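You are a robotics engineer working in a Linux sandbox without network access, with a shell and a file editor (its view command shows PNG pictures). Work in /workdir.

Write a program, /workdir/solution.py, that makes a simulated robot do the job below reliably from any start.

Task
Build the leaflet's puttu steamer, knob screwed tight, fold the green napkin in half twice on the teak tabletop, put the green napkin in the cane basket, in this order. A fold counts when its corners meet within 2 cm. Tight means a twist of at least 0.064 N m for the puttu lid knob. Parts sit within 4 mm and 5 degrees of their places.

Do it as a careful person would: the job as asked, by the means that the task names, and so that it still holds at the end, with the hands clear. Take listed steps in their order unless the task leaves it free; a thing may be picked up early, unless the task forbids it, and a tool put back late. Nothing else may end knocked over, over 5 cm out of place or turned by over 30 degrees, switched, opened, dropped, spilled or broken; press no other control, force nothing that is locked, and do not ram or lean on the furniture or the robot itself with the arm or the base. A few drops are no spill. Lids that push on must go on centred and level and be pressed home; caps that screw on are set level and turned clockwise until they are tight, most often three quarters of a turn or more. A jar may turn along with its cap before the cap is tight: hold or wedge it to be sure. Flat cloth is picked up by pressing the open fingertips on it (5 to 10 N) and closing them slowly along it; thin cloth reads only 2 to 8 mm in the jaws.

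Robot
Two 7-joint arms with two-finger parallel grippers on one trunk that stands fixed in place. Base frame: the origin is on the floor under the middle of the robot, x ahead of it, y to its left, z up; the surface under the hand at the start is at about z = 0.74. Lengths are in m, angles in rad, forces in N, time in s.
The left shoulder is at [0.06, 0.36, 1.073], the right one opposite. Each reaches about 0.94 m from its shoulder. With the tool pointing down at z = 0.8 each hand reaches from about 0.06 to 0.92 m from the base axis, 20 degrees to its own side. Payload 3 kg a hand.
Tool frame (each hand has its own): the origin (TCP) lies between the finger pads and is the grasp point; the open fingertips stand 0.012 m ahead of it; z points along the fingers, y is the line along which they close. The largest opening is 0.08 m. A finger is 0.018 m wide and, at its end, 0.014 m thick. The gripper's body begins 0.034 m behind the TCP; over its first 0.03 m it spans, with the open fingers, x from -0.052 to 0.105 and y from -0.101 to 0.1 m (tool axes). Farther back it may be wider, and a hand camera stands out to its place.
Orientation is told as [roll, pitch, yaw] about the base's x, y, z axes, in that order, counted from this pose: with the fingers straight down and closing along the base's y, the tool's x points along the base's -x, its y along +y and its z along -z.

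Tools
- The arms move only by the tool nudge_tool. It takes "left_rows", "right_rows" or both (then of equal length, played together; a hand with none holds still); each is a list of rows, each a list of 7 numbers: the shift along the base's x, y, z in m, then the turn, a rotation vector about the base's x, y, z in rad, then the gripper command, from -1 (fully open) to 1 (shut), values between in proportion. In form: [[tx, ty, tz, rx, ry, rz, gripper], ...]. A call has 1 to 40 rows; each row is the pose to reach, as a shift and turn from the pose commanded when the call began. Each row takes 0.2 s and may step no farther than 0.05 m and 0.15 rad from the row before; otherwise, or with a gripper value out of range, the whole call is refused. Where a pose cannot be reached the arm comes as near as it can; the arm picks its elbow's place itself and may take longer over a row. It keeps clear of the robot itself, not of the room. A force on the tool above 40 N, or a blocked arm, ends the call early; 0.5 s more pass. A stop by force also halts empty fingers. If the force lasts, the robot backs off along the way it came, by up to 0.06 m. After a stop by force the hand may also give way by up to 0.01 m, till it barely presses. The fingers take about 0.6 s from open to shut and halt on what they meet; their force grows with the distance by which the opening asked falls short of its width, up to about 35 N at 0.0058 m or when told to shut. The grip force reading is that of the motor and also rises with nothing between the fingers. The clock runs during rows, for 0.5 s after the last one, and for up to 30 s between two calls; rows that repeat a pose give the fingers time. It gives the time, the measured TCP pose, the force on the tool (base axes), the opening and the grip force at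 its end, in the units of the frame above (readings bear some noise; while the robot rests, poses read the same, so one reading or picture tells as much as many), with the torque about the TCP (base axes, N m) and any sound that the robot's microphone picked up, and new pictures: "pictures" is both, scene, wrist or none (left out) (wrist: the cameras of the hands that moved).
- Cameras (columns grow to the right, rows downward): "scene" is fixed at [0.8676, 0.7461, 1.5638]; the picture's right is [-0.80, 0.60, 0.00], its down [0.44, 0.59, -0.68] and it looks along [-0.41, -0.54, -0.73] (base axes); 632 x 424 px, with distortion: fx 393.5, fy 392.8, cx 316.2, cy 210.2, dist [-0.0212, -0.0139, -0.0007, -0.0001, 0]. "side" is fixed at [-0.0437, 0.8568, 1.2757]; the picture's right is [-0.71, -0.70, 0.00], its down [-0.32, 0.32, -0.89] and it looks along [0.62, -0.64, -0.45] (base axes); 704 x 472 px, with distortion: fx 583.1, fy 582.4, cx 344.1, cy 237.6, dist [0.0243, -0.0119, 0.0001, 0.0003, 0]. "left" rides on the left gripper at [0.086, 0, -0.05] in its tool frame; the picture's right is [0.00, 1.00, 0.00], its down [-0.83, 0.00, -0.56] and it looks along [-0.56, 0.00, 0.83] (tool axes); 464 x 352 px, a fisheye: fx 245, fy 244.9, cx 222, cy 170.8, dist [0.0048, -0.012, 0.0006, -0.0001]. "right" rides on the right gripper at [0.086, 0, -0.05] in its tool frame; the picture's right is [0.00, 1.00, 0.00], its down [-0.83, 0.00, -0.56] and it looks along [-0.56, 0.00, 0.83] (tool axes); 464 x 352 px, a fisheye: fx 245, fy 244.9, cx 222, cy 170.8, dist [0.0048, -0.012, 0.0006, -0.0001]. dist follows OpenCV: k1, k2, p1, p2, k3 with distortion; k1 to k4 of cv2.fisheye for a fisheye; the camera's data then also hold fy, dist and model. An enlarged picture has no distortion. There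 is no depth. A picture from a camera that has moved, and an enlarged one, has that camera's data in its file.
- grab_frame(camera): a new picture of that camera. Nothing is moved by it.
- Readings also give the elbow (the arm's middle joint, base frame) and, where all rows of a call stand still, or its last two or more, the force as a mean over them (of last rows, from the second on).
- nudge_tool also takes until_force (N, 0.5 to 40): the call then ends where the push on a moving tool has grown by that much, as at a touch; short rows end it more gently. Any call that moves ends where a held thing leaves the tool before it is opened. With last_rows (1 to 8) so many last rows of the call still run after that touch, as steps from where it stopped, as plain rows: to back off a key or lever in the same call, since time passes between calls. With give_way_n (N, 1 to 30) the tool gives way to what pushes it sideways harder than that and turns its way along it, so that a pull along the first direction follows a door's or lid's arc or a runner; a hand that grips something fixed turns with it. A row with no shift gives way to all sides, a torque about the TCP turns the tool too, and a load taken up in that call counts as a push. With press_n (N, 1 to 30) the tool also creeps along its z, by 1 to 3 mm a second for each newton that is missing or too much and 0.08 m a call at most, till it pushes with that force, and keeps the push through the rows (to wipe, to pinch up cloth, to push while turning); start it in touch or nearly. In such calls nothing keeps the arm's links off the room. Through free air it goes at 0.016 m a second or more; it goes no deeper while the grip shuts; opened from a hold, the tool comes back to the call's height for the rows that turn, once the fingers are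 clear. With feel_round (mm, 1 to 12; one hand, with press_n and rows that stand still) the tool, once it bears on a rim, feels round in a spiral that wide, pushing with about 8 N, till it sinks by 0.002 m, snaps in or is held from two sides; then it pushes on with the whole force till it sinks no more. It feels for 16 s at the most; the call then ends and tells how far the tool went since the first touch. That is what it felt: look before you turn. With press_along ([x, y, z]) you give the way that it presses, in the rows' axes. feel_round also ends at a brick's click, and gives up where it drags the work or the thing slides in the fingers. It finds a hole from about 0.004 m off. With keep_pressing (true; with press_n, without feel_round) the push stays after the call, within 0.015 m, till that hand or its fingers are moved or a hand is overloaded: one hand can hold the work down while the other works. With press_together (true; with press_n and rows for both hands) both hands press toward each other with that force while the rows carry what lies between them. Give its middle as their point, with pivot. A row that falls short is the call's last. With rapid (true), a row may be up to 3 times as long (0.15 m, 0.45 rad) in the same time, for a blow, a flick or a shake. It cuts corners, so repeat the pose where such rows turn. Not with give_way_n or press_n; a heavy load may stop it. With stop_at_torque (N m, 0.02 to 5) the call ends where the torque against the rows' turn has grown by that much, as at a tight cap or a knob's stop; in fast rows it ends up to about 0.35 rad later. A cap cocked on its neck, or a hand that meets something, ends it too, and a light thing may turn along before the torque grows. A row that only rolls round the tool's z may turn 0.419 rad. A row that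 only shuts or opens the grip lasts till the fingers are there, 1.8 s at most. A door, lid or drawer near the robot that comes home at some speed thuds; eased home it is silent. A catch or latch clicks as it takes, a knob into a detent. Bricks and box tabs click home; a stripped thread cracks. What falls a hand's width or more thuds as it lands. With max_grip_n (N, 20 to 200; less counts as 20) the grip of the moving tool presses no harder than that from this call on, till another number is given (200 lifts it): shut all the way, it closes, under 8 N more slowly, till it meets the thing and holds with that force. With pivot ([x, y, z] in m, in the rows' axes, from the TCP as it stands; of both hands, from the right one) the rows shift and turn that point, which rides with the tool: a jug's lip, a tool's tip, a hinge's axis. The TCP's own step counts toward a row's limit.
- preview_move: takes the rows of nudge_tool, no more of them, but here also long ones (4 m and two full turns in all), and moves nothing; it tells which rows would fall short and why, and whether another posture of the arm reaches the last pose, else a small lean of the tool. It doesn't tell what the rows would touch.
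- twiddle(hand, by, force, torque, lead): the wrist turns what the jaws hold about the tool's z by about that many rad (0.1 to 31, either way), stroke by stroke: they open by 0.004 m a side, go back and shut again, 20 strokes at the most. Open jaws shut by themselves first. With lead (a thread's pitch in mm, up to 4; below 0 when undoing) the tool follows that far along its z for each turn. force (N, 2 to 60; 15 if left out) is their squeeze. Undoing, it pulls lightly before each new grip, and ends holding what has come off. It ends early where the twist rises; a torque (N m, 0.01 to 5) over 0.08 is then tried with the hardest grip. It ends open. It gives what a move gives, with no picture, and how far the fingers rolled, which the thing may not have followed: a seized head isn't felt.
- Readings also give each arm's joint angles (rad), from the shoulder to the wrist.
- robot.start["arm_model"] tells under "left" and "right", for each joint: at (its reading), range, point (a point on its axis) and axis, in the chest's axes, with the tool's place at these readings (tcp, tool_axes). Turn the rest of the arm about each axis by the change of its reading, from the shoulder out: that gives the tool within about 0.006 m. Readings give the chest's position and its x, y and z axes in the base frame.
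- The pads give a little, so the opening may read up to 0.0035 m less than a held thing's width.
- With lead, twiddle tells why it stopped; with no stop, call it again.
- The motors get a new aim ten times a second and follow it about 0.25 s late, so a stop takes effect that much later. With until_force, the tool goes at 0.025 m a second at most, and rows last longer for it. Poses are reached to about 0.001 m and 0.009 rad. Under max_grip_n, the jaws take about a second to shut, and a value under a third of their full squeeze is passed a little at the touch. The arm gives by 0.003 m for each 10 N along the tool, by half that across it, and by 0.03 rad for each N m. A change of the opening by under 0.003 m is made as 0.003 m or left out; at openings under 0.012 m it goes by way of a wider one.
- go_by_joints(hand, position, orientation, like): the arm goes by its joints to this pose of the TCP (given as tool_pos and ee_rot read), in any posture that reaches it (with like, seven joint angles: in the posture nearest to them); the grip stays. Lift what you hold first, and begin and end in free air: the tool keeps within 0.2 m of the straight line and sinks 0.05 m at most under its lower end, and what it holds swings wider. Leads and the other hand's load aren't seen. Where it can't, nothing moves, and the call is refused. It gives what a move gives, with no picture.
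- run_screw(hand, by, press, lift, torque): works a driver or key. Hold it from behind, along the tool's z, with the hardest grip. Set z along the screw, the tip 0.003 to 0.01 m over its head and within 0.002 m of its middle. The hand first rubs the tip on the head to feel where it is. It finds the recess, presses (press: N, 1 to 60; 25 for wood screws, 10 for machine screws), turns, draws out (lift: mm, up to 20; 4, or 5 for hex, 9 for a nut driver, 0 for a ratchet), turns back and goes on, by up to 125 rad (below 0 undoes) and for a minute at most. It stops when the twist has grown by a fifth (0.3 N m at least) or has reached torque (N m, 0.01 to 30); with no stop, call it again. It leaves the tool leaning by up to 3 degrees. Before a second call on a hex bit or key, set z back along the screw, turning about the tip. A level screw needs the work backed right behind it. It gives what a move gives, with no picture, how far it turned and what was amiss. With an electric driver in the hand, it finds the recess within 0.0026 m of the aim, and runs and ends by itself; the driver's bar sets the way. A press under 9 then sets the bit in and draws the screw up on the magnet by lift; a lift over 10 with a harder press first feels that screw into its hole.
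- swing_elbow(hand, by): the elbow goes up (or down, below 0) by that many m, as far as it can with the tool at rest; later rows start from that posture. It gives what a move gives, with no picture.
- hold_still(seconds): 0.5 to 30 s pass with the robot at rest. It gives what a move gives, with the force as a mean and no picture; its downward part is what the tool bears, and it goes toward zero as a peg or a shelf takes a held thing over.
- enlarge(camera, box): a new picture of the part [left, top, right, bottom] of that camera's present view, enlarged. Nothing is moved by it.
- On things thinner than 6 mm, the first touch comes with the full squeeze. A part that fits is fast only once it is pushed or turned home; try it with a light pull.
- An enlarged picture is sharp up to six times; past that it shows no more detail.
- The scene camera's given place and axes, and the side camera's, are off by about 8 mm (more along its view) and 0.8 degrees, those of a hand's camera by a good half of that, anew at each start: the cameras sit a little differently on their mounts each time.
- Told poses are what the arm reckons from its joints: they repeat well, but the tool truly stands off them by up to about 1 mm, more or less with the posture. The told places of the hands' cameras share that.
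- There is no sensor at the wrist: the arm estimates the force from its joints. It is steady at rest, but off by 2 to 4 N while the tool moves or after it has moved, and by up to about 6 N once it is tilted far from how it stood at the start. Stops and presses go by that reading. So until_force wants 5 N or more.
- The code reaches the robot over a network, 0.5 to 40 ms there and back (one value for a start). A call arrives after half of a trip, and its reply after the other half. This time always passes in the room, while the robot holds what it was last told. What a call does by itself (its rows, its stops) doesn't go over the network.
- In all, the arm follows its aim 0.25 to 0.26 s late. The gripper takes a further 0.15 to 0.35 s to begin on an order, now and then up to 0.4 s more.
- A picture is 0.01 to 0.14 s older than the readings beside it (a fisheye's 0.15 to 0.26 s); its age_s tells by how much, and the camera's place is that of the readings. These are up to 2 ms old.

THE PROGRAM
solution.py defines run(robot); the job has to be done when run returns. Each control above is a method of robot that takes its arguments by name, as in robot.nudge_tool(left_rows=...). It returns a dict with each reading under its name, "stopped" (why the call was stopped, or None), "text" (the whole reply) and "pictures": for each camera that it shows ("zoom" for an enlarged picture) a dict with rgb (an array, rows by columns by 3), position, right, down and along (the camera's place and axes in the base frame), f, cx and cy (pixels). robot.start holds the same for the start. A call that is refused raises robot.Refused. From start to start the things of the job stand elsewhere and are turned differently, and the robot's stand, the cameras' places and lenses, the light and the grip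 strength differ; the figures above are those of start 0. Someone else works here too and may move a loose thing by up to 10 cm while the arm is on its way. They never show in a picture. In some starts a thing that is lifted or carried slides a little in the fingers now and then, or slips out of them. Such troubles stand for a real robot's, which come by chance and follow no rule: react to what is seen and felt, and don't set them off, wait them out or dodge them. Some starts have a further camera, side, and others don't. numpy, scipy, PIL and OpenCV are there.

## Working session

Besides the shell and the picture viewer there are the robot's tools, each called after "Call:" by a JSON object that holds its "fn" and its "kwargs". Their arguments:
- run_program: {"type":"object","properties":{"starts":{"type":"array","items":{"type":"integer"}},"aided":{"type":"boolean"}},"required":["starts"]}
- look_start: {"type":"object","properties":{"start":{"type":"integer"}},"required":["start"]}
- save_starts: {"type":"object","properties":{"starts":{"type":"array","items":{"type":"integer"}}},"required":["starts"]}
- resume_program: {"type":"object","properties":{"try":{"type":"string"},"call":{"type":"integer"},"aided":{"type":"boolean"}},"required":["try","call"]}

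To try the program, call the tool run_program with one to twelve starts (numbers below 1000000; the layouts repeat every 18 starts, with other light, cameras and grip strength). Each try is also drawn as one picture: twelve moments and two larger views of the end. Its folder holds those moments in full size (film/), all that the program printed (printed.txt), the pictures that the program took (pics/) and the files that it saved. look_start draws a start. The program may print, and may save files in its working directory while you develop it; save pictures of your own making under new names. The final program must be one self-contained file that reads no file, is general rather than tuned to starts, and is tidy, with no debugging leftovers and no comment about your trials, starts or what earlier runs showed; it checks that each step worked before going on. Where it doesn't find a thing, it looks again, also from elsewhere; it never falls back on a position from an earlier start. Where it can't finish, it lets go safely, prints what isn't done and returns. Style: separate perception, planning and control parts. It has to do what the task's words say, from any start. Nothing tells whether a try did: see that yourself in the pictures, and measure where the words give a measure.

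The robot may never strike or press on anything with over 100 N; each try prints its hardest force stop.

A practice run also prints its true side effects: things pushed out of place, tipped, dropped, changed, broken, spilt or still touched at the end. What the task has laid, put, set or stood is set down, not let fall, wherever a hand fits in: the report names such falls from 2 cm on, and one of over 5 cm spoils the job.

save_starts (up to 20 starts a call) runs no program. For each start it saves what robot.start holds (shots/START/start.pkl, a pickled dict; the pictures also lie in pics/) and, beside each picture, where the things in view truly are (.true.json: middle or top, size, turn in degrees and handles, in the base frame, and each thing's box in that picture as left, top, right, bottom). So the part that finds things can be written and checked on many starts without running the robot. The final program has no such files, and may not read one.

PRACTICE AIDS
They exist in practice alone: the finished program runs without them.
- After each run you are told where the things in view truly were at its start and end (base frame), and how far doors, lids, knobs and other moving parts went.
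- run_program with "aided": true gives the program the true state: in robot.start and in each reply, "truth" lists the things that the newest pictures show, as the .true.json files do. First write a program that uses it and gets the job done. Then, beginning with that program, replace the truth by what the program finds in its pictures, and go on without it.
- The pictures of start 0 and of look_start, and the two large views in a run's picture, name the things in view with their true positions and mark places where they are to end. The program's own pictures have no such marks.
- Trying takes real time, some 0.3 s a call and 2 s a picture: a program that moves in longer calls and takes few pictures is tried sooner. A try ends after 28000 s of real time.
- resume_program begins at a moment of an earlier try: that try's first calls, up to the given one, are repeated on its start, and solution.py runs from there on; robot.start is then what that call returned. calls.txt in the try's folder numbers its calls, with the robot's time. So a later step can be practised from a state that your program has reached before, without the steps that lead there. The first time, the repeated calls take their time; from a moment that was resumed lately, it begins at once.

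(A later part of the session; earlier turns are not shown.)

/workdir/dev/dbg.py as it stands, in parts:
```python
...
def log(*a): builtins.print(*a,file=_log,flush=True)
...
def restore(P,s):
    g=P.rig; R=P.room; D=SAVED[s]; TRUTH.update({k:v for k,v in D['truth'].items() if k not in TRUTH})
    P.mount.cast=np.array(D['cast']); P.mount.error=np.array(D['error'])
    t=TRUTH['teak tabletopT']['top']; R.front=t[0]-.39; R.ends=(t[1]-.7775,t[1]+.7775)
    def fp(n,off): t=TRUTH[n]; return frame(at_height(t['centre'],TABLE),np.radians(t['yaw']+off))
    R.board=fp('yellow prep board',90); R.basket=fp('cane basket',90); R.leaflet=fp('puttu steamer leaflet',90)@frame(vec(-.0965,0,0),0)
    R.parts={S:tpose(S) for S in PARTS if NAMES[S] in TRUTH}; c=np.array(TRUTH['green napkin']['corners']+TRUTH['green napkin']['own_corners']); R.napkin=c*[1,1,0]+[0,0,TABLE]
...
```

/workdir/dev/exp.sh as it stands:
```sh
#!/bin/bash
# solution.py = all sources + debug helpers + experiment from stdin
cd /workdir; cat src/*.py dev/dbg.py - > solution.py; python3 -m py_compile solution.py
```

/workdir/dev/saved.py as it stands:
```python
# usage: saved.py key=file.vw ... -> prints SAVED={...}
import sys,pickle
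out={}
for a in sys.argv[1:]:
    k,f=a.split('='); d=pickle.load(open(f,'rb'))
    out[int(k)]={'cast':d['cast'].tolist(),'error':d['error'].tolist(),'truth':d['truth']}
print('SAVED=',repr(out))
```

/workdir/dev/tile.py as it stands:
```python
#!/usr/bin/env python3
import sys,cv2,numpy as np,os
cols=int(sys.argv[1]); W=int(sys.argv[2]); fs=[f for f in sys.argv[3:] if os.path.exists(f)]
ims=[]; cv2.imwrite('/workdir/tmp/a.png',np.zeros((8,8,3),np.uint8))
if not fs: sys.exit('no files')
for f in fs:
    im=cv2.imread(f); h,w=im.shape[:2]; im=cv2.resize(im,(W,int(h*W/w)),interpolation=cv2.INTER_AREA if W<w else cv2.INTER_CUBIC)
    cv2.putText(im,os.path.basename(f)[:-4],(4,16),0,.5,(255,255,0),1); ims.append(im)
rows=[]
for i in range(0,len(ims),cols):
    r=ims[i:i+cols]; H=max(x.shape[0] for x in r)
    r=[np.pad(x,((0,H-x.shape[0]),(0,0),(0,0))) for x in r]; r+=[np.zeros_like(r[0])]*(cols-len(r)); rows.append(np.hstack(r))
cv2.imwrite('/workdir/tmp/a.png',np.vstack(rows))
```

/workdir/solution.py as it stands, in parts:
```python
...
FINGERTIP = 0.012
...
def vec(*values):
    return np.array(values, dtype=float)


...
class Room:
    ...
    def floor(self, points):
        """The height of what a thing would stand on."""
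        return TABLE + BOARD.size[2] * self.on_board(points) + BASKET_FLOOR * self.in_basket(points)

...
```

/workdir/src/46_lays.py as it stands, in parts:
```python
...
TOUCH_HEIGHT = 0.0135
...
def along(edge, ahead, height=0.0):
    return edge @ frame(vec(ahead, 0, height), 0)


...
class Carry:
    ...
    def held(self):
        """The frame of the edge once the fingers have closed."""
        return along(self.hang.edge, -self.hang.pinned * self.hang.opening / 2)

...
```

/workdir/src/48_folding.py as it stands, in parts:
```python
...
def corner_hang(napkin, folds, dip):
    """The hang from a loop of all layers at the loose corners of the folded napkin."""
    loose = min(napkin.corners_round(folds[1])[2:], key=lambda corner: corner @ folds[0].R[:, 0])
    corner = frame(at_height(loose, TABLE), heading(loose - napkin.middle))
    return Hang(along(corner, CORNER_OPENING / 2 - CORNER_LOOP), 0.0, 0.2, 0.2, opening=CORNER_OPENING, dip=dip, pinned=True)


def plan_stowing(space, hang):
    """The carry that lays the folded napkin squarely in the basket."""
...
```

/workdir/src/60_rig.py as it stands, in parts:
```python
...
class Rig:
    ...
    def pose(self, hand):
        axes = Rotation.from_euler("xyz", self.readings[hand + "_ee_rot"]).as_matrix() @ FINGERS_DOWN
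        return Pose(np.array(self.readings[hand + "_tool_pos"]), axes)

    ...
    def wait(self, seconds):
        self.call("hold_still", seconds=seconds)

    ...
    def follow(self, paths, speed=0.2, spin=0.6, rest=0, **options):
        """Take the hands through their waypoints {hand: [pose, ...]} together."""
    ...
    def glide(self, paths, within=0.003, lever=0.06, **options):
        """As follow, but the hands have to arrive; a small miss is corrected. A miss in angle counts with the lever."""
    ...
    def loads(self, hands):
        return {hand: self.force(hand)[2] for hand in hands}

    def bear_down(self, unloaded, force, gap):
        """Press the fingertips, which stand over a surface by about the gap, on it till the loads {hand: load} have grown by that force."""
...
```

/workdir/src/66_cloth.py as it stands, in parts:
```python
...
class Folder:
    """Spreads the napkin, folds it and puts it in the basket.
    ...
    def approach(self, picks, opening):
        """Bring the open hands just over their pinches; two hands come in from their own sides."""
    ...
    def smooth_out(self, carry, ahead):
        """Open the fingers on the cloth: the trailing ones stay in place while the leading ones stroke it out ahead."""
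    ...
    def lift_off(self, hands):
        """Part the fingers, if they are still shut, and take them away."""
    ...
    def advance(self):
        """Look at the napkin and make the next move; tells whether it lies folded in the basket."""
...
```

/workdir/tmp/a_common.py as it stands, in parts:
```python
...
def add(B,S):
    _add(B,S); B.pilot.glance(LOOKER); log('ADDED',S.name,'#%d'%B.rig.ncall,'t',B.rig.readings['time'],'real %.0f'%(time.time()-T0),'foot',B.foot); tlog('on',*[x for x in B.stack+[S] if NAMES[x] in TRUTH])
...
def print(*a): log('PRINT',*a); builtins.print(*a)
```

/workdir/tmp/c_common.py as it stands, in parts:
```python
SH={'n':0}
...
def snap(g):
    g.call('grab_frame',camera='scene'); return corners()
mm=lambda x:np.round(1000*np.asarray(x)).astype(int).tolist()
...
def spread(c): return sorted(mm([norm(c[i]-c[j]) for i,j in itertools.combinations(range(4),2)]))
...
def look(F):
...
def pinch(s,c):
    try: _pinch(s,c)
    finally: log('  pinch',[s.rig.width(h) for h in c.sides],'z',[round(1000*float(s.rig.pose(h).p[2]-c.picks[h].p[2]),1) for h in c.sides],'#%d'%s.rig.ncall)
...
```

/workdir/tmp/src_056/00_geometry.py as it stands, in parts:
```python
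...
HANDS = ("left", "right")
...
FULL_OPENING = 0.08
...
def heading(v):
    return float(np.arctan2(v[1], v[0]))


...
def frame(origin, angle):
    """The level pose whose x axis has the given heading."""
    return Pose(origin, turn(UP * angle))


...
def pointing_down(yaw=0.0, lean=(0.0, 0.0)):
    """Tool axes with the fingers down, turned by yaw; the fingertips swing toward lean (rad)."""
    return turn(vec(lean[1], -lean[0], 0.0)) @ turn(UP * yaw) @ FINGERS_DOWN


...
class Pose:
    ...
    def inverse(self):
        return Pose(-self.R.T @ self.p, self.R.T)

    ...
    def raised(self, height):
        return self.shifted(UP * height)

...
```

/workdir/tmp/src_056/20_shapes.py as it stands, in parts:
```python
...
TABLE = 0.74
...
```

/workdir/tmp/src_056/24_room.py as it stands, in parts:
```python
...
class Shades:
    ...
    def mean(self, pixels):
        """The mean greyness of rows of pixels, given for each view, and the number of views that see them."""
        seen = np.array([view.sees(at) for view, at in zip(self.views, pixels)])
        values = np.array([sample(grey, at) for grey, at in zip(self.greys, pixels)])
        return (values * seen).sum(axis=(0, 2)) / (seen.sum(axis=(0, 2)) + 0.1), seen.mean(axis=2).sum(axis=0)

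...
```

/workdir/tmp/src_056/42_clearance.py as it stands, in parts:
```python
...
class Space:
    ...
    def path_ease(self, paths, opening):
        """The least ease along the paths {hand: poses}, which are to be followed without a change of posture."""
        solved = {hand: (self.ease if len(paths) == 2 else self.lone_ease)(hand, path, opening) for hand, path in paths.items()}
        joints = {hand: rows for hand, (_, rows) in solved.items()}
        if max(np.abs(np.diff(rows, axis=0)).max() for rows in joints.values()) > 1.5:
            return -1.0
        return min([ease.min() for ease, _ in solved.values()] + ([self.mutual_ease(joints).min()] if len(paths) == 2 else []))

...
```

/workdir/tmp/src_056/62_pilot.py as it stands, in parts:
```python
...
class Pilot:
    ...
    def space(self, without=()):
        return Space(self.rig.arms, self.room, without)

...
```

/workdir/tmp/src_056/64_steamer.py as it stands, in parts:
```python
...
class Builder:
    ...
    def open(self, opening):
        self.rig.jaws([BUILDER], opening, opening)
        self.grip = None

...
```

```bash
cd /workdir && cat > tmp/e_s1.py <<'E'
def st(F,tag):
    c=snap(F.rig); q=F.folds[-1].inverse()@c; log(tag,'x',mm(q[:,0]-q[:,0].mean()),'y',mm(q[:,1]-q[:,1].mean()),'z',mm(q[:,2]),'d',spread(c),'#%d'%F.rig.ncall)
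def pat(F,N,inset,force):
    g=F.rig; S=F.pilot.space(); H=corner_hang(N,F.folds,0.0); corner=along(H.edge,CORNER_LOOP-CORNER_OPENING/2)
    best=None
    for hand in HANDS:
        for a in np.arange(8)*np.pi/4:
            p=Pose(along(corner,-inset,TOUCH_HEIGHT).p,pointing_down(heading(corner.R[:,0])+a)); e=S.path_ease({hand:[p.raised(.05),p]},0.0)
            e=min(e,.6)-.2*abs(np.sin(2*a))
            if best is None or e>best[0]: best=(e,hand,p)
    _,h,p=best
    F.approach({h:p},0.0); g.glide({h:[p.raised(.025)]}); g.follow({h:[p.raised(.006)]},speed=.04); g.bear_down(g.loads([h]),force,.004); st(F,'  pressed z%.1f'%(1000*(g.pose(h).p[2]-TABLE)))
    g.wait(1.0); g.follow({h:[p.raised(.06)]},speed=.06); g.opening[h]=FULL_OPENING; g.follow({h:[p.raised(.12)]})
@guarded
def run(P):
    restore(P,145); g=P.rig; R=P.room; F=Folder(P); c=snap(g); N=F.look()
    F.folds=[frame(N.middle,heading(N.middle-c.mean(0)))]
    st(F,'start'); F.advance(); st(F,'fold2'); N=F.look()
    pat(F,N,.012,8); st(F,'pat'); N=F.look()
    H=corner_hang(N,F.folds,.045); C=plan_stowing(P.space(),H); hands=list(C.sides)
    F.approach(C.picks,H.opening); F.pinch(C); st(F,' shut'); F.smooth_out(C,C.held.R[:,0]); F.lift_off(hands); st(F,'tamp')
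    for i in range(3):
        try:
            if F.advance(): break
        except StepFailed as e: print(e)
        st(F,'stow')
E
cat tmp/saved.py tmp/a_common.py tmp/c_common.py tmp/e_s1.py | dev/exp.sh
```

```text
(no output)
```

Call:
{"fn": "resume_program", "kwargs": {"try": "046_start145", "call": 98, "aided": true}}

```text
start 145: the program ran to its end; ended at 198 s after 17 calls; force stops 0; side effects: none; picture: runs/059_start145/film.png
truly, at the start (base frame, m): puttu pot middle [0.554, 0.429, 0.799], turned -33.0 degrees; steam nozzle middle [0.418, 0.459, 0.772], turned 89.0 degrees; sieve disc middle [0.722, 0.517, 0.761], turned 92.0 degrees; puttu cup lid middle [0.609, 0.65, 0.77], turned -153.0 degrees; puttu cup middle [0.465, 0.613, 0.781], turned 179.0 degrees; puttu lid knob middle [0.409, 0.549, 0.759], turned 89.0 degrees; green napkin middle [0.589, 0.264, 0.764], its own corners [[0.602, 0.25, 0.742], [0.609, 0.36, 0.741], [0.546, 0.336, 0.743], [0.598, 0.119, 0.747]], 18% lying open; teak tabletop top [0.735, 0.203, 0.74], turned -90.0 degrees; cane basket top [0.511, -0.165, 0.745], turned -77.0 degrees; cane basket middle [0.511, -0.165, 0.757], turned -77.0 degrees; yellow prep board middle [0.544, 0.537, 0.745], turned -91.0 degrees
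truly, at the end (base frame, m): puttu pot middle [0.442, 0.844, 0.789], turned -26.0 degrees; steam nozzle middle [0.418, 0.459, 0.772], turned 89.0 degrees; sieve disc middle [0.722, 0.517, 0.761], turned 92.0 degrees; puttu cup lid middle [0.609, 0.65, 0.77], turned -153.0 degrees; puttu cup middle [0.465, 0.613, 0.781], turned 179.0 degrees; puttu lid knob middle [0.409, 0.549, 0.759], turned 89.0 degrees; green napkin middle [0.573, 0.197, 0.742], its own corners [[0.748, 0.28, 0.746], [0.398, 0.282, 0.743], [0.393, 0.276, 0.741], [0.748, 0.272, 0.743]], 48% lying open; teak tabletop top [0.735, 0.203, 0.74], turned -90.0 degrees; cane basket top [0.511, -0.165, 0.745], turned -77.0 degrees; cane basket middle [0.511, -0.165, 0.757], turned -77.0 degrees; yellow prep board middle [0.544, 0.537, 0.745], turned -91.0 degrees
```

```bash
cd /workdir; cat runs/059_start145/log.txt; tail -8 runs/059_start145/trace.txt | cut -c1-330; ls runs/059_start145
```

```text
LOOK n01 0.47 f0 0 [363, 171]  #5 t186 real 6
start x [3, -10, -4, 11] y [176, -174, -179, 176] z [4, 2, -1, 1] d [8, 9, 350, 350, 355, 355] #6
LOOK n02 0.47 f1 1 [363, 171] d [8, 9, 350, 350, 355, 355] z [5, 3, 0, 2] #11 t188 real 12
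 PLAN turn span 0.129 -180>-179 [354, 197] run 0.02 rake 0.00 (0.15, 0.0) lr
  pinch [0.052, 0.0517] z [3.5, 4.0] #15
Traceback (most recent call last):
  File "solution.py", line 2808, in run
    try: f(P)
         ~^^^
  File "solution.py", line 2948, in run
    st(F,'start'); F.advance(); st(F,'fold2'); N=F.look()
                   ~~~~~~~~~^^
  File "solution.py", line 2760, in advance
    (self.improve, self.fold_again, self.stow)[len(self.folds)](napkin)
    ~~~~~~~~~~~~~~~~~~~~~~~~~~~~~~~~~~~~~~~~~~~~~~~~~~~~~~~~~~~^^^^^^^^
  File "solution.py", line 2738, in fold_again
    self.carry_out(carry)
    ~~~~~~~~~~~~~~^^^^^^^
  File "solution.py", line 2906, in carry_out
    _co(F,C)
    ~~~^^^^^
  File "solution.py", line 2676, in carry_out
    self.pinch(carry)
    ~~~~~~~~~~^^^^^^^
  File "solution.py", line 2921, in pinch
    try: _pinch(s,c)
         ~~~~~~^^^^^
  File "solution.py", line 2595, in pinch
    rig.bear_down(unloaded, PINCH_FORCE, 0.003 * (attempt == 0))
    ~~~~~~~~~~~~~^^^^^^^^^^^^^^^^^^^^^^^^^^^^^^^^^^^^^^^^^^^^^^^
  File "solution.py", line 2086, in bear_down
    depths = {hand: np.clip(missing[hand] / ARM_STIFFNESS, -0.002, 0.002) + gap * (step == 0) for hand in hands}
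                                                                                                          ^^^^^
NameError: name 'hands' is not defined

end t 198.2 real 26
#10 t=187.9 grab_frame zoom_at look<advance<run<run<<module> {'camera': 'scene'} l p [0.5547, 0.1807, 1.1857] r [-0.002, 0.326, -2.353] w 0.08 gf 0.0 F [1.4, -1.6, -0.8] T [0.21, -0.03, 0.01] 
#11 t=187.9 enlarge zoom_at look<advance<run<run<<module> {'camera': 'scene'} l p [0.5547, 0.1807, 1.1857] r [-0.002, 0.326, -2.353] w 0.08 gf 0.0 F [1.4, -1.6, -0.8] T [0.21, -0.03, 0.01] 
#12 t=191.1 go_by_joints swing travel<approach<carry_out<carry_out<fold_again {'hand': 'left'} l p [0.4097, 0.3664, 0.8999] r [0.038, 0.0, -1.566] w 0.08 gf 0.1 F [1.6, -0.8, 1.3] T [-0.03, 0.02, 0.02] 
#13 t=193.4 go_by_joints swing travel<approach<carry_out<carry_out<fold_again {'hand': 'right'} r p [0.4112, 0.018, 0.8994] r [-0.04, -0.152, 1.582] w 0.0798 gf 0.1 F [0.4, 0.7, -2.2] T [-0.01, -0.15, -0.04] 
#14 t=194.7 nudge_tool play follow<glide<approach<carry_out<carry_out {'left_rows': 4, 'right_rows': 4} l p [0.4103, 0.2564, 0.8138] r [0.042, 0.004, -1.562] w 0.052 gf 0.1 F [0.0, 0.6, 0.0] T [0.08, -0.2, -0.09] r p [0.4101, 0.1275, 0.8153] r [-0.039, -0.15, 1.582] w 0.0517 gf 0.0 F [1.5, 0.6, -0.8] T [-0.06, 0.02, -0.03] 
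#15 t=195.8 nudge_tool play follow<glide<pinch<pinch<carry_out {'left_rows': 3, 'right_rows': 3} l p [0.4094, 0.2576, 0.7574] r [0.042, 0.0, -1.564] w 0.052 gf 0.1 F [0.9, -1.0, 2.2] T [0.15, -0.02, 0.06] r p [0.4113, 0.1283, 0.7591] r [-0.045, -0.147, 1.583] w 0.0517 gf 0.1 F [0.2, 1.5, -1.2] T [-0.22, -0.03, 0.07] 
#16 t=197.1 nudge_tool play follow<lift_off<carry_out<carry_out<fold_again {'left_rows': 3, 'right_rows': 3} l p [0.4093, 0.257, 0.8069] r [0.042, 0.0, -1.571] w 0.052 gf 0.0 F [1.0, -0.2, -2.0] T [0.06, 0.0, 0.03] r p [0.4111, 0.128, 0.8084] r [-0.045, -0.147, 1.583] w 0.0517 gf 0.1 F [-0.4, 1.0, -2.1] T [-0.2, -0.08, -0.17] 
#17 t=198.2 nudge_tool play follow<lift_off<carry_out<carry_out<fold_again {'left_rows': 3, 'right_rows': 3} l p [0.4097, 0.2967, 0.8869] r [0.042, -0.001, -1.572] w 0.08 gf 0.0 F [1.5, 0.1, 0.1] T [-0.03, 0.01, -0.02] r p [0.4117, 0.0881, 0.8878] r [-0.045, -0.147, 1.583] w 0.0798 gf 0.1 F [-0.3, 0.8, -2.4] T [-0.07, -0.17, -0.
calls.txt
film
film.png
log.txt
n01.png
n01.vw
n02.png
n02.vw
n02_s.png
pics
printed.txt
solution.py
trace.txt
```

```bash
cd /workdir && sed -i 's/+ gap \* (step == 0) for hand in hands}/+ gap * (step == 0) for hand in missing}/' src/60_rig.py && (python -m pyflakes --version || python -m pylint --version || echo nolint); cat > dev/lint.py <<'E'
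import ast,builtins,sys,symtable,glob
src=open(sys.argv[1]).read() if len(sys.argv)>1 else ''.join(open(f).read() for f in sorted(glob.glob('/workdir/src/*.py')))
top=symtable.symtable(src,'x','exec'); G={s.get_name() for s in top.get_symbols() if s.is_assigned() or s.is_imported() or s.is_namespace()}; used=set()
def walk(t):
    for s in t.get_symbols():
        if s.is_global() and s.is_referenced() or (t is top and s.is_referenced()):
            used.add(s.get_name())
            if s.get_name() not in G and not hasattr(builtins,s.get_name()): print('UNDEFINED',s.get_name(),'in',t.get_name(),t.get_lineno())
        elif t.get_type()=='function' and s.is_local() and not s.is_referenced() and s.get_name()not in('_','self','.0') and not any(s.get_name() in [x.get_name() for x in allsyms(c) if x.is_free()] for c in t.get_children()): print('unused local',s.get_name(),'in',t.get_name(),t.get_lineno())
    for c in t.get_children(): walk(c)
def allsyms(t): return t.get_symbols()+[s for c in t.get_children() for s in allsyms(c)]
walk(top); print('unused globals',sorted(G-used))
tree=ast.parse(src); attrs={n.attr for n in ast.walk(tree) if isinstance(n,ast.Attribute)}|{n.value for n in ast.walk(tree) if isinstance(n,ast.Constant) and isinstance(n.value,str)}
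print('unused methods',[f.name for c in ast.walk(tree) if isinstance(c,ast.ClassDef) for f in c.body if isinstance(f,ast.FunctionDef) and f.name not in attrs and not f.name.startswith('__')])
E
python dev/lint.py; cat tmp/saved.py tmp/a_common.py tmp/c_common.py tmp/e_s1.py | dev/exp.sh
```

```text
nolint
unused local spacing in subdivided 259
unused local points in contains 326
unused local margin in contains 326
unused local views in fit 448
unused local spread in fit 448
unused local hiding in fit 448
unused local values in moved 455
unused local placed in misses 464
unused local model in agreement 480
unused local pose in agreement 480
unused local others in agreement 480
unused local without in obstacles 526
unused local known in __init__ 624
unused local points in of 640
unused local points in around 643
unused local circle in around 643
unused local tilt in tipped 658
unused local part in likely_knobs 679
unused local at in likely_knobs 679
unused local end in right_way_up 748
unused local spacing in evenly_spaced 818
unused local along in evenly_spaced 818
unused local depths in corners_round 887
unused local p in arm_balls 1059
unused local R in arm_balls 1059
unused local elbow in arm_balls 1059
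unused local wrist in arm_balls 1059
unused local side in arm_balls 1059
unused local opening in path_ease 1121
unused local height in route 1153
unused local steps in all_grips 1266
unused local pose in ranked_grips 1281
unused local part in plan_centring 1311
unused local pose in plan_centring 1311
unused local spot in settings 1356
unused local lowest in settings 1356
unused local grip in carrying_path 1364
unused local span in hands 1510
unused local rake in hands 1510
unused local hangs in hands 1510
unused local side in hands 1510
unused local x in vacated 1530
unused local y in vacated 1530
unused local ahead in has_way_ahead 1556
unused local beyond in has_way_ahead 1556
unused local side in hold_eases 1604
unused local hang in pick_eases 1616
unused local hang in brush_eases 1629
unused local space in best_pick_eases 1641
unused local hoist in plan_carry 1645
unused local descent in plan_carry 1645
unused local tips in tip_hangs 1721
unused local ahead in ease 1770
unused local aside in ease 1770
unused local angle in ease 1770
unused local details in ease 1770
unused local height in plan_stroke 1808
unused local tips in plan_stroke 1808
unused local rising in descent 1861
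unused local falling in descent 1861
unused local stage in turnover_merits 1897
unused local taken in sequel 1918
unused local target in sequel 1918
unused local leans in sequel 1918
unused local rake in sequel 1918
unused local hoist in plan_second_fold 1942
unused local descent in plan_second_fold 1942
unused local chest in __init__ 1985
unused local start in play 2019
unused local rest in follow 2043
unused local a in follow 2043
unused local b in follow 2043
unused local gap in bear_down 2080
unused local step in bear_down 2080
unused local openings in jaws 2089
unused local opening in approach 2565
unused local aside in approach 2565
unused local change in work_jaws 2577
unused local way in brush_out 2627
unused local nearest in lower 2649
unused globals ['Builder', 'Folder', 'Pilot', 'turn_onto']
unused methods ['azimuth', 'torque', 'survey', 'build', 'fold_and_stow']
python3.13: No module named pyflakes
python3.13: No module named pylint
```

Call:
{"fn": "resume_program", "kwargs": {"try": "046_start145", "call": 98, "aided": true}}

```text
start 145: the program ran to its end; ended at 297 s after 98 calls; force stops 2, the hardest at 40 N; side effects: none; picture: runs/060_start145/film.png
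truly, at the start (base frame, m): puttu pot middle [0.554, 0.429, 0.799], turned -33.0 degrees; steam nozzle middle [0.418, 0.459, 0.772], turned 89.0 degrees; sieve disc middle [0.722, 0.517, 0.761], turned 92.0 degrees; puttu cup lid middle [0.609, 0.65, 0.77], turned -153.0 degrees; puttu cup middle [0.465, 0.613, 0.781], turned 179.0 degrees; puttu lid knob middle [0.409, 0.549, 0.759], turned 89.0 degrees; green napkin middle [0.589, 0.264, 0.764], its own corners [[0.602, 0.25, 0.742], [0.609, 0.36, 0.741], [0.546, 0.336, 0.743], [0.598, 0.119, 0.747]], 18% lying open; teak tabletop top [0.735, 0.203, 0.74], turned -90.0 degrees; cane basket top [0.511, -0.165, 0.745], turned -77.0 degrees; cane basket middle [0.511, -0.165, 0.757], turned -77.0 degrees; yellow prep board middle [0.544, 0.537, 0.745], turned -91.0 degrees
truly, at the end (base frame, m): puttu pot middle [0.442, 0.844, 0.789], turned -26.0 degrees; steam nozzle middle [0.418, 0.459, 0.772], turned 89.0 degrees; sieve disc middle [0.722, 0.517, 0.761], turned 92.0 degrees; puttu cup lid middle [0.609, 0.65, 0.77], turned -153.0 degrees; puttu cup middle [0.465, 0.613, 0.781], turned 179.0 degrees; puttu lid knob middle [0.409, 0.549, 0.759], turned 89.0 degrees; green napkin middle [0.519, -0.168, 0.748], its own corners [[0.6, -0.236, 0.756], [0.603, -0.237, 0.754], [0.597, -0.22, 0.772], [0.587, -0.223, 0.746]], 24% lying open; teak tabletop top [0.735, 0.203, 0.74], turned -90.0 degrees; cane basket top [0.511, -0.165, 0.745], turned -77.0 degrees; cane basket middle [0.511, -0.165, 0.757], turned -77.0 degrees
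```

```bash
cd /workdir; cut -c1-220 runs/060_start145/log.txt; python dev/tile.py 4 420 runs/060_start145/n0[3-9].png runs/060_start145/n0[3-9]_s.png
```

```text
LOOK n01 0.47 f0 0 [363, 171]  #5 t186 real 6
start x [3, -10, -4, 11] y [176, -174, -179, 176] z [4, 2, -1, 1] d [8, 9, 350, 350, 355, 355] #6
LOOK n02 0.47 f1 1 [363, 171] d [8, 9, 350, 350, 355, 355] z [5, 3, 0, 2] #11 t188 real 12
 PLAN turn span 0.129 -180>-179 [354, 196] run 0.02 rake 0.00 (0.15, 0.0) lr
  #19 t=199.1 nudge_tool stopped in row 3 (left hand): the force on the tool passed its limit at 40 N (the readings are from after the stop); the commanded pose is now the measured one
  #23 t=202.2 nudge_tool stopped in row 3 (left hand): the force on the tool passed its limit at 40 N (the readings are from after the stop); the commanded pose is now the measured one
  pinch [0.0037, 0.002] z [0.2, 0.2] #26
  covered 0.00
  covered 0.00
  #33 t=215.6 nudge_tool right hand out of reach, approached as far as the arm can: row 1 (row 1: the arm is stretched; short by 0.009 m and 0.0 rad)
  brush 0.028 open 0.040
fold2 x [-8, 2, 13, -8] y [-7, -3, 10, 0] z [5, 19, 19, 3] d [7, 16, 18, 19, 28, 30] #36
LOOK n03 0.24 f2 1 [193, 177] d [7, 16, 18, 19, 28, 30] z [4, 18, 18, 2] #41 t225 real 164
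  pressed z14.4 x [-9, -2, 19, -8] y [-10, 8, 5, -2] z [1, 2, 14, 0] d [8, 12, 19, 24, 31, 35] #49
pat x [-5, -5, 14, -4] y [-10, 4, 7, -2] z [5, 10, 17, 2] d [9, 10, 15, 20, 25, 28] #53
LOOK n04 0.24 f2 1 [190, 177] d [9, 10, 15, 20, 25, 28] z [4, 9, 16, 1] #58 t242 real 212
  pinch [0.0047] z [0.2] #66
 shut x [-3, -5, 11, -3] y [3, 3, -9, 2] z [15, 21, 20, 4] d [6, 11, 17, 19, 20, 24] #67
tamp x [-3, -8, 19, -9] y [6, -1, 1, -7] z [15, 20, 24, 3] d [10, 18, 19, 24, 27, 36] #71
LOOK n05 0.23 f2 1 [184, 183] d [10, 18, 19, 24, 27, 36] z [14, 19, 23, 2] #75 t262 real 279
 PLAN stow span 0.000 45>-31 [224, -200] run 0.26 rake 0.00  l
  pinch [0.004] z [0.1] #83
  covered 0.00
stow x [-8, -9, 9, 8] y [-1, -4, -2, 8] z [16, 14, 32, 6] d [4, 21, 23, 23, 25, 28] #91
LOOK n06 0.23 f2 1 [184, 170] d [4, 21, 23, 23, 25, 28] z [15, 13, 31, 5] #95 t294 real 410
end t 296.7 real 414
```

View /workdir/tmp/a.png

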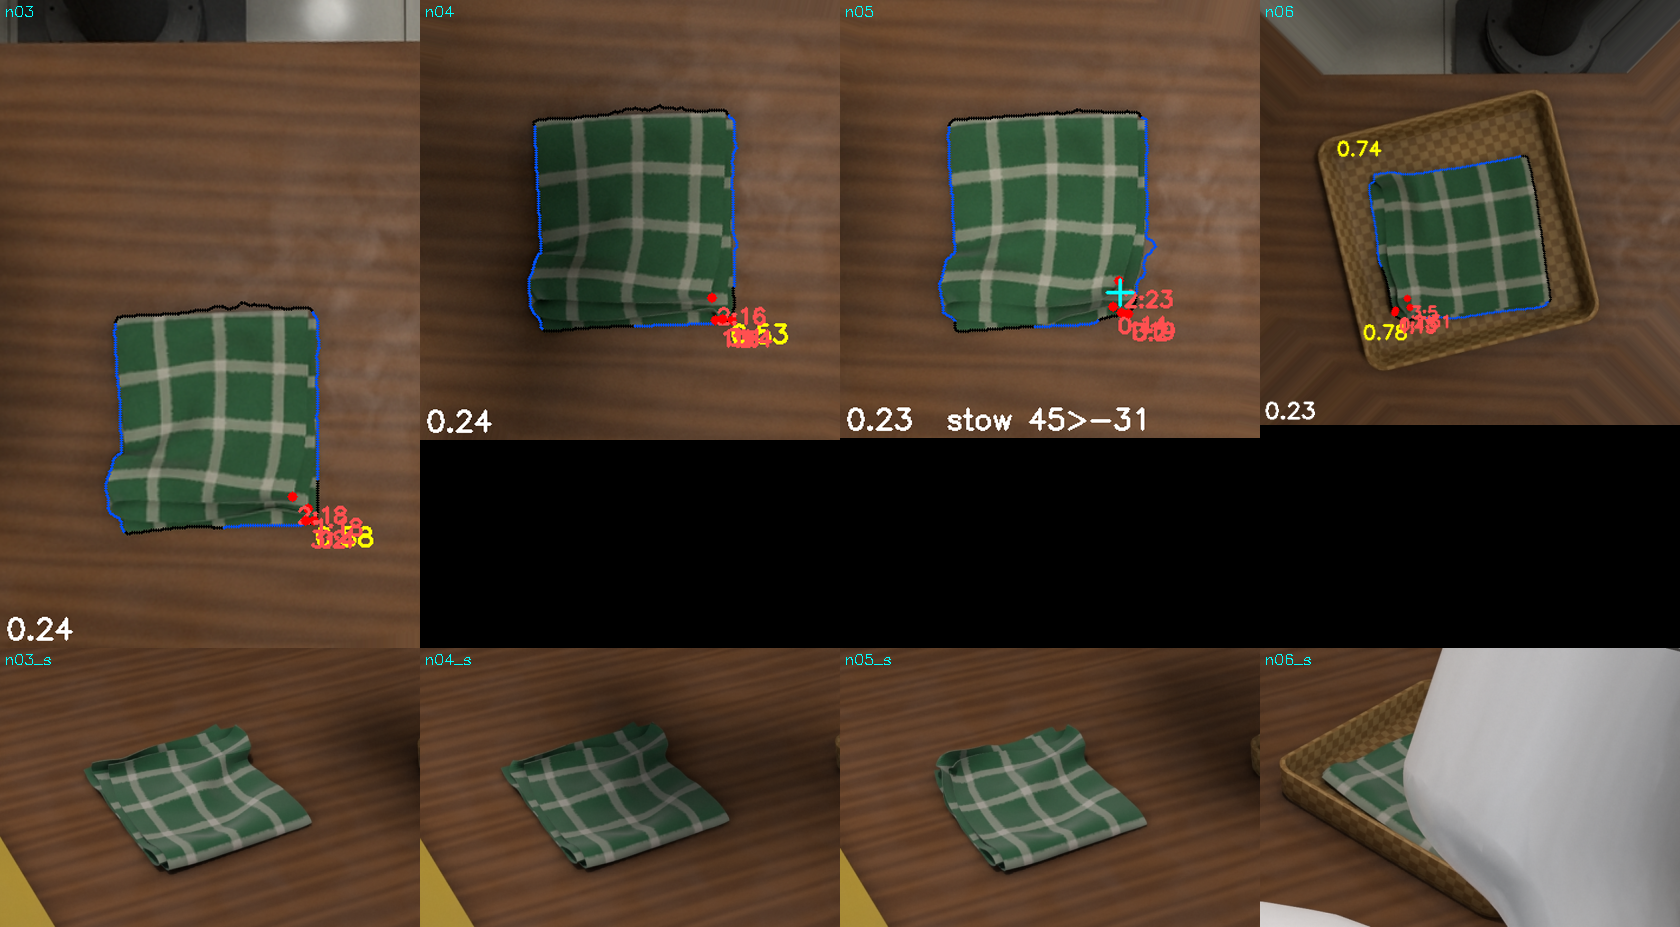

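```bash
cd /workdir && cat > tmp/e_s2.py <<'E'
def st(F,tag):
    c=snap(F.rig); q=F.folds[-1].inverse()@c; log(tag,'x',mm(q[:,0]-q[:,0].mean()),'y',mm(q[:,1]-q[:,1].mean()),'z',mm(c[:,2]-F.room.floor(c)),'d',spread(c),'#%d'%F.rig.ncall)
def corner_of(F,N):
    return along(corner_hang(N,F.folds,0.0).edge,CORNER_LOOP-CORNER_OPENING/2)
def iron(F,K,angle,aside,h0,h1,end,opening,force=0):
    g=F.rig; S=F.pilot.space(); E=K@frame(np.zeros(3),angle); floor=float(F.room.floor((K@vec(-.05,0,0))[None])[0])-TABLE; best=None
    for hand in HANDS:
        for a in (0,np.pi):
            R=pointing_down(heading(E.R[:,0])+a); ps=[Pose(E@vec(x,aside,FINGERTIP+floor+z),R) for x,z in ((-.085,.03),(-.08,h0),(-.035,h1),(end,h1))]
            e=S.path_ease({hand:ps},opening); e=min(e,.6)+.3*(hand==SH.get('hand'))
            if best is None or e>best[0]: best=(e,hand,ps)
    e,h,ps=best; SH['hand']=h; log('   iron',h,'%.2f'%e)
    F.approach({h:ps[1]},opening); g.glide({h:[ps[0]]},within=.001); g.follow({h:ps[1:]},speed=.05)
    if force: g.bear_down(g.loads([h]),force,.002); st(F,'  pressed z%.1f'%(1000*(g.pose(h).p[2]-TABLE-floor)))
    g.follow({h:[ps[-1].raised(.06)]},speed=.06)
@guarded
def run(P):
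    restore(P,145); g=P.rig; R=P.room; F=Folder(P); c=snap(g); N=F.look()
    F.folds=[frame(N.middle,heading(N.middle-c.mean(0)))]
    st(F,'start'); F.advance(); st(F,'fold2'); N=F.look(); K=corner_of(F,N)
    iron(F,K,0,0,.005,.005,.015,.012); st(F,'diag 5')
    iron(F,K,0,0,.003,.003,-.015,.004,8); st(F,'diag 3 press')
    g.opening[SH['hand']]=.08; F.advance(); st(F,'stow'); N=F.look(); K=corner_of(F,N)
    iron(F,K,0,0,.004,.004,-.01,.006); st(F,'diag 4')
    iron(F,K,0,0,.003,.003,-.015,.004,8); st(F,'diag 3 press'); g.opening[SH['hand']]=.08; F.look()
E
cat tmp/saved.py tmp/a_common.py tmp/c_common.py tmp/e_s2.py | dev/exp.sh; python dev/lint.py solution.py | grep UNDEF
```

```text
(no output)
```

Call:
{"fn": "resume_program", "kwargs": {"try": "046_start145", "call": 98, "aided": true}}

```text
start 145: the program ran to its end; ended at 268 s after 74 calls; force stops 2, the hardest at 40 N; side effects: none; picture: runs/061_start145/film.png
truly, at the start (base frame, m): puttu pot middle [0.554, 0.429, 0.799], turned -33.0 degrees; steam nozzle middle [0.418, 0.459, 0.772], turned 89.0 degrees; sieve disc middle [0.722, 0.517, 0.761], turned 92.0 degrees; puttu cup lid middle [0.609, 0.65, 0.77], turned -153.0 degrees; puttu cup middle [0.465, 0.613, 0.781], turned 179.0 degrees; puttu lid knob middle [0.409, 0.549, 0.759], turned 89.0 degrees; green napkin middle [0.589, 0.264, 0.764], its own corners [[0.602, 0.25, 0.742], [0.609, 0.36, 0.741], [0.546, 0.336, 0.743], [0.598, 0.119, 0.747]], 18% lying open; teak tabletop top [0.735, 0.203, 0.74], turned -90.0 degrees; cane basket top [0.511, -0.165, 0.745], turned -77.0 degrees; cane basket middle [0.511, -0.165, 0.757], turned -77.0 degrees; yellow prep board middle [0.544, 0.537, 0.745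], turned -91.0 degrees
truly, at the end (base frame, m): puttu pot middle [0.442, 0.844, 0.789], turned -26.0 degrees; steam nozzle middle [0.418, 0.459, 0.772], turned 89.0 degrees; sieve disc middle [0.722, 0.517, 0.761], turned 92.0 degrees; puttu cup lid middle [0.609, 0.65, 0.77], turned -153.0 degrees; puttu cup middle [0.465, 0.613, 0.781], turned 179.0 degrees; puttu lid knob middle [0.409, 0.549, 0.759], turned 89.0 degrees; green napkin middle [0.693, 0.251, 0.745], its own corners [[0.774, 0.33, 0.747], [0.767, 0.315, 0.757], [0.762, 0.325, 0.76], [0.775, 0.322, 0.745]], 24% lying open; teak tabletop top [0.735, 0.203, 0.74], turned -90.0 degrees; cane basket top [0.511, -0.165, 0.745], turned -77.0 degrees; yellow prep board middle [0.544, 0.537, 0.745], turned -91.0 degrees; puttu steamer leaflet middle [0.912, 0.64, 0.873], turned -76.0 degrees; cane basket middle [0.511, -0.165, 0.757], turned -77.0 degrees
```

```bash
cd /workdir; cut -c1-200 runs/061_start145/log.txt; python dev/tile.py 4 420 runs/061_start145/n0[3-9].png runs/061_start145/n0[3-9]_s.png
```

```text
LOOK n01 0.47 f0 0 [363, 171]  #5 t186 real 6
start x [3, -10, -4, 11] y [176, -174, -179, 176] z [6, 4, 1, 3] d [8, 9, 350, 350, 355, 355] #6
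LOOK n02 0.47 f1 1 [363, 171] d [8, 9, 350, 350, 355, 355] z [5, 3, 0, 2] #11 t188 real 12
 PLAN turn span 0.129 -180>-179 [354, 196] run 0.02 rake 0.00 (0.15, 0.0) lr
  #18 t=198.7 nudge_tool stopped in row 4 (left hand): the force on the tool passed its limit at 40 N (the readings are from after the stop); the commanded pose is now the measured one
  #22 t=201.7 nudge_tool stopped in row 3 (left hand): the force on the tool passed its limit at 40 N (the readings are from after the stop); the commanded pose is now the measured one
  pinch [0.0043, 0.0037] z [-0.1, -0.1] #23
  covered 0.00
  covered 0.00
  #30 t=212.3 nudge_tool right hand out of reach, approached as far as the arm can: row 1 (row 1: the arm is stretched; short by 0.009 m and 0.0 rad)
  brush 0.028 open 0.040
fold2 x [-4, 3, 9, -7] y [-11, 2, 7, 2] z [5, 18, 21, 2] d [8, 14, 19, 19, 25, 27] #33
LOOK n03 0.24 f2 1 [187, 175] d [8, 14, 19, 19, 25, 27] z [4, 17, 20, 1] #38 t221 real 140
   iron left 0.60
diag 5 x [2, -3, 2, -2] y [-9, 4, 1, 4] z [5, 11, 13, 2] d [6, 9, 12, 13, 14, 15] #45
   iron left 0.90
  pressed z14.6 x [2, -2, 1, -1] y [-9, 4, 0, 4] z [5, 12, 15, 2] d [6, 10, 13, 14, 14, 15] #51
diag 3 press x [2, -2, 2, -1] y [-9, 4, 0, 5] z [5, 12, 14, 2] d [6, 10, 13, 13, 15, 15] #53
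LOOK n04 0.24 f2 1 [182, 178] d [6, 10, 13, 13, 15, 15] z [4, 11, 13, 1] #58 t246 real 195
 PLAN stow span 0.000 44>-31 [224, -201] run 0.26 rake 0.00  l
  pinch [0.0027] z [0.2] #68
  covered 0.51
Traceback (most recent call last):
  File "solution.py", line 2808, in run
    try: f(P)
         ~^^^
  File "solution.py", line 2953, in run
    g.opening[SH['hand']]=.08; F.advance(); st(F,'stow'); N=F.look(); K=corner_of(F,N)
                               ~~~~~~~~~^^
  File "solution.py", line 2760, in advance
    (self.improve, self.fold_again, self.stow)[len(self.folds)](napkin)
    ~~~~~~~~~~~~~~~~~~~~~~~~~~~~~~~~~~~~~~~~~~~~~~~~~~~~~~~~~~~^^^^^^^^
  File "solution.py", line 2747, in stow
    self.carry_out(carry)
    ~~~~~~~~~~~~~~^^^^^^^
  File "solution.py", line 2906, in carry_out
    _co(F,C)
    ~~~^^^^^
  File "solution.py", line 2678, in carry_out
    self.peel(carry)
    ~~~~~~~~~^^^^^^^
  File "solution.py", line 2668, in peel
    raise StepFailed("a layer stayed on the table")
<run_path>.StepFailed: a layer stayed on the table

end t 268.3 real 268
```

```bash
cd /workdir && ls runs/061_start145/pics | tail -5; grep -E "^#(6[1-9]|7[0-4]) " runs/061_start145/trace.txt | cut -c1-260; grep -E "^#(7[8-9]|8[0-5]) " runs/060_start145/trace.txt | cut -c1-260; python dev/tile.py 3 520 runs/061_start145/n04.png runs/061_start145/n04_s.png $(ls runs/061_start145/pics/*left.png | tail -1)
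```

```text
183_zoom.png
186_zoom.json
186_zoom.png
196_left.json
196_left.png
#61 t=248.8 enlarge picture look<_lk<find_basket<advance<run {'camera': 'left'} l p [0.5251, -0.1403, 1.2185] r [-0.002, 0.324, 1.044] w 0.08 gf 0.1 F [2.5, 0.9, -0.6] T [0.08, -0.03, -0.06] 
#62 t=253.4 go_by_joints swing travel<approach<carry_out<carry_out<stow {'hand': 'left'} l p [0.7634, 0.3226, 0.9001] r [-0.044, -0.002, -0.805] w 0.08 gf 0.0 F [1.2, -1.3, 0.4] T [0.16, 0.03, 0.07] 
#63 t=254.5 nudge_tool play follow<glide<approach<carry_out<carry_out {'left_rows': 3} l p [0.7638, 0.3212, 0.8142] r [-0.046, 0.002, -0.805] w 0.074 gf 0.0 F [1.8, 0.4, 0.5] T [-0.1, -0.04, 0.01] 
#64 t=255.6 nudge_tool play follow<glide<pinch<pinch<carry_out {'left_rows': 3} l p [0.7632, 0.3225, 0.7569] r [-0.046, 0.002, -0.805] w 0.074 gf 0.2 F [1.1, 0.4, 0.5] T [0.22, -0.04, 0.18] 
#65 t=256.3 nudge_tool play bear_down<pinch<pinch<carry_out<carry_out {'left_rows': 1} l p [0.7631, 0.3222, 0.754] r [-0.04, 0.001, -0.801] w 0.0737 gf 0.1 F [-1.1, -1.3, 3.1] T [0.55, -0.21, 0.1] 
#66 t=257.0 nudge_tool play bear_down<pinch<pinch<carry_out<carry_out {'left_rows': 1} l p [0.7632, 0.3222, 0.7539] r [-0.037, 0.002, -0.801] w 0.0735 gf 0.0 F [-2.9, -1.2, 5.2] T [0.61, -0.22, 0.13] 
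#67 t=257.7 nudge_tool play bear_down<pinch<pinch<carry_out<carry_out {'left_rows': 1} l p [0.7633, 0.3222, 0.7537] r [-0.035, 0.0, -0.8] w 0.0735 gf 0.1 F [-4.5, -1.2, 7.1] T [0.67, -0.27, 0.16] 
#68 t=261.0 nudge_tool play work_jaws<pinch<pinch<carry_out<carry_out {'left_rows': 14} l p [0.7381, 0.2972, 0.7542] r [-0.054, 0.002, -0.803] w 0.0027 gf 38.9 F [2.8, 2.9, 7.2] T [-0.05, -0.03, -0.04] 
#69 t=262.5 nudge_tool play follow<peel<carry_out<carry_out<stow {'left_rows': 5} l p [0.7193, 0.2808, 0.7946] r [-0.054, -0.002, -0.802] w 0.0027 gf 38.6 F [1.2, -0.2, -0.7] T [0.13, -0.27, 0.03] 
#70 t=262.5 grab_frame glance peel<carry_out<carry_out<stow<advance {'camera': 'left'} l p [0.7193, 0.2808, 0.7946] r [-0.054, -0.002, -0.802] w 0.0027 gf 38.6 F [1.2, -0.2, -0.7] T [0.13, -0.27, 0.03] 
#71 t=263.6 nudge_tool play follow<peel<carry_out<carry_out<stow {'left_rows': 3} l p [0.7365, 0.2963, 0.7583] r [-0.045, 0.002, -0.812] w 0.0027 gf 38.3 F [1.1, -0.9, 0.6] T [0.21, -0.09, 0.05] 
#72 t=265.9 nudge_tool play work_jaws<smooth_out<peel<carry_out<carry_out {'left_rows': 9} l p [0.7599, 0.3197, 0.7579] r [-0.04, 0.0, -0.811] w 0.0658 gf 0.0 F [0.6, -1.2, -0.7] T [0.26, 0.01, -0.08] 
#73 t=267.0 nudge_tool play follow<lift_off<carry_out<carry_out<stow {'left_rows': 3} l p [0.7596, 0.3198, 0.8077] r [-0.04, 0.0, -0.811] w 0.0658 gf 0.2 F [2.1, -0.2, -0.8] T [0.19, -0.02, 0.02] 
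#74 t=268.3 nudge_tool play follow<lift_off<carry_out<carry_out<stow {'left_rows': 3} l p [0.7317, 0.3487, 0.888] r [-0.04, -0.002, -0.811] w 0.0798 gf 0.0 F [1.3, -0.4, 0.0] T [0.19, -0.07, -0.02] 
#78 t=264.8 enlarge picture look<_lk<find_basket<advance<run {'camera': 'left'} l p [0.4834, -0.1724, 1.2189] r [0.002, 0.327, -2.876] w 0.08 gf 0.1 F [1.7, -1.1, -0.1] T [0.26, 0.03, 0.09] 
#79 t=267.6 go_by_joints swing travel<approach<carry_out<carry_out<stow {'hand': 'left'} l p [0.7138, 0.2646, 0.9001] r [-0.045, -0.004, -0.785] w 0.08 gf 0.0 F [2.0, -0.1, -0.4] T [0.07, 0.09, -0.05] 
#80 t=268.7 nudge_tool play follow<glide<approach<carry_out<carry_out {'left_rows': 3} l p [0.7148, 0.2652, 0.8143] r [-0.047, 0.002, -0.778] w 0.074 gf 0.0 F [0.3, -0.1, 0.4] T [0.1, -0.18, 0.01] 
#81 t=269.8 nudge_tool play follow<glide<pinch<pinch<carry_out {'left_rows': 3} l p [0.7134, 0.2649, 0.7571] r [-0.047, 0.0, -0.787] w 0.074 gf 0.0 F [1.7, -0.9, 0.0] T [0.26, 0.02, 0.07] 
#82 t=270.5 nudge_tool play bear_down<pinch<pinch<carry_out<carry_out {'left_rows': 1} l p [0.7135, 0.2646, 0.7539] r [-0.038, 0.0, -0.784] w 0.0737 gf 0.1 F [-1.3, 0.6, 5.9] T [0.44, -0.16, 0.15] 
#83 t=273.8 nudge_tool play work_jaws<pinch<pinch<carry_out<carry_out {'left_rows': 14} l p [0.6885, 0.2381, 0.7541] r [-0.054, 0.004, -0.787] w 0.004 gf 7.2 F [2.0, 2.6, 6.7] T [0.11, 0.07, -0.12] 
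#84 t=275.3 nudge_tool play follow<peel<carry_out<carry_out<stow {'left_rows': 5} l p [0.671, 0.2238, 0.7965] r [-0.052, -0.003, -0.787] w 0.0037 gf 5.9 F [1.7, 0.9, -1.0] T [-0.05, 0.0, -0.05] 
#85 t=275.3 grab_frame glance peel<carry_out<carry_out<stow<advance {'camera': 'left'} l p [0.671, 0.2238, 0.7965] r [-0.052, -0.003, -0.787] w 0.0037 gf 5.9 F [1.7, 0.9, -1.0] T [-0.05, 0.0, -0.05] 
```

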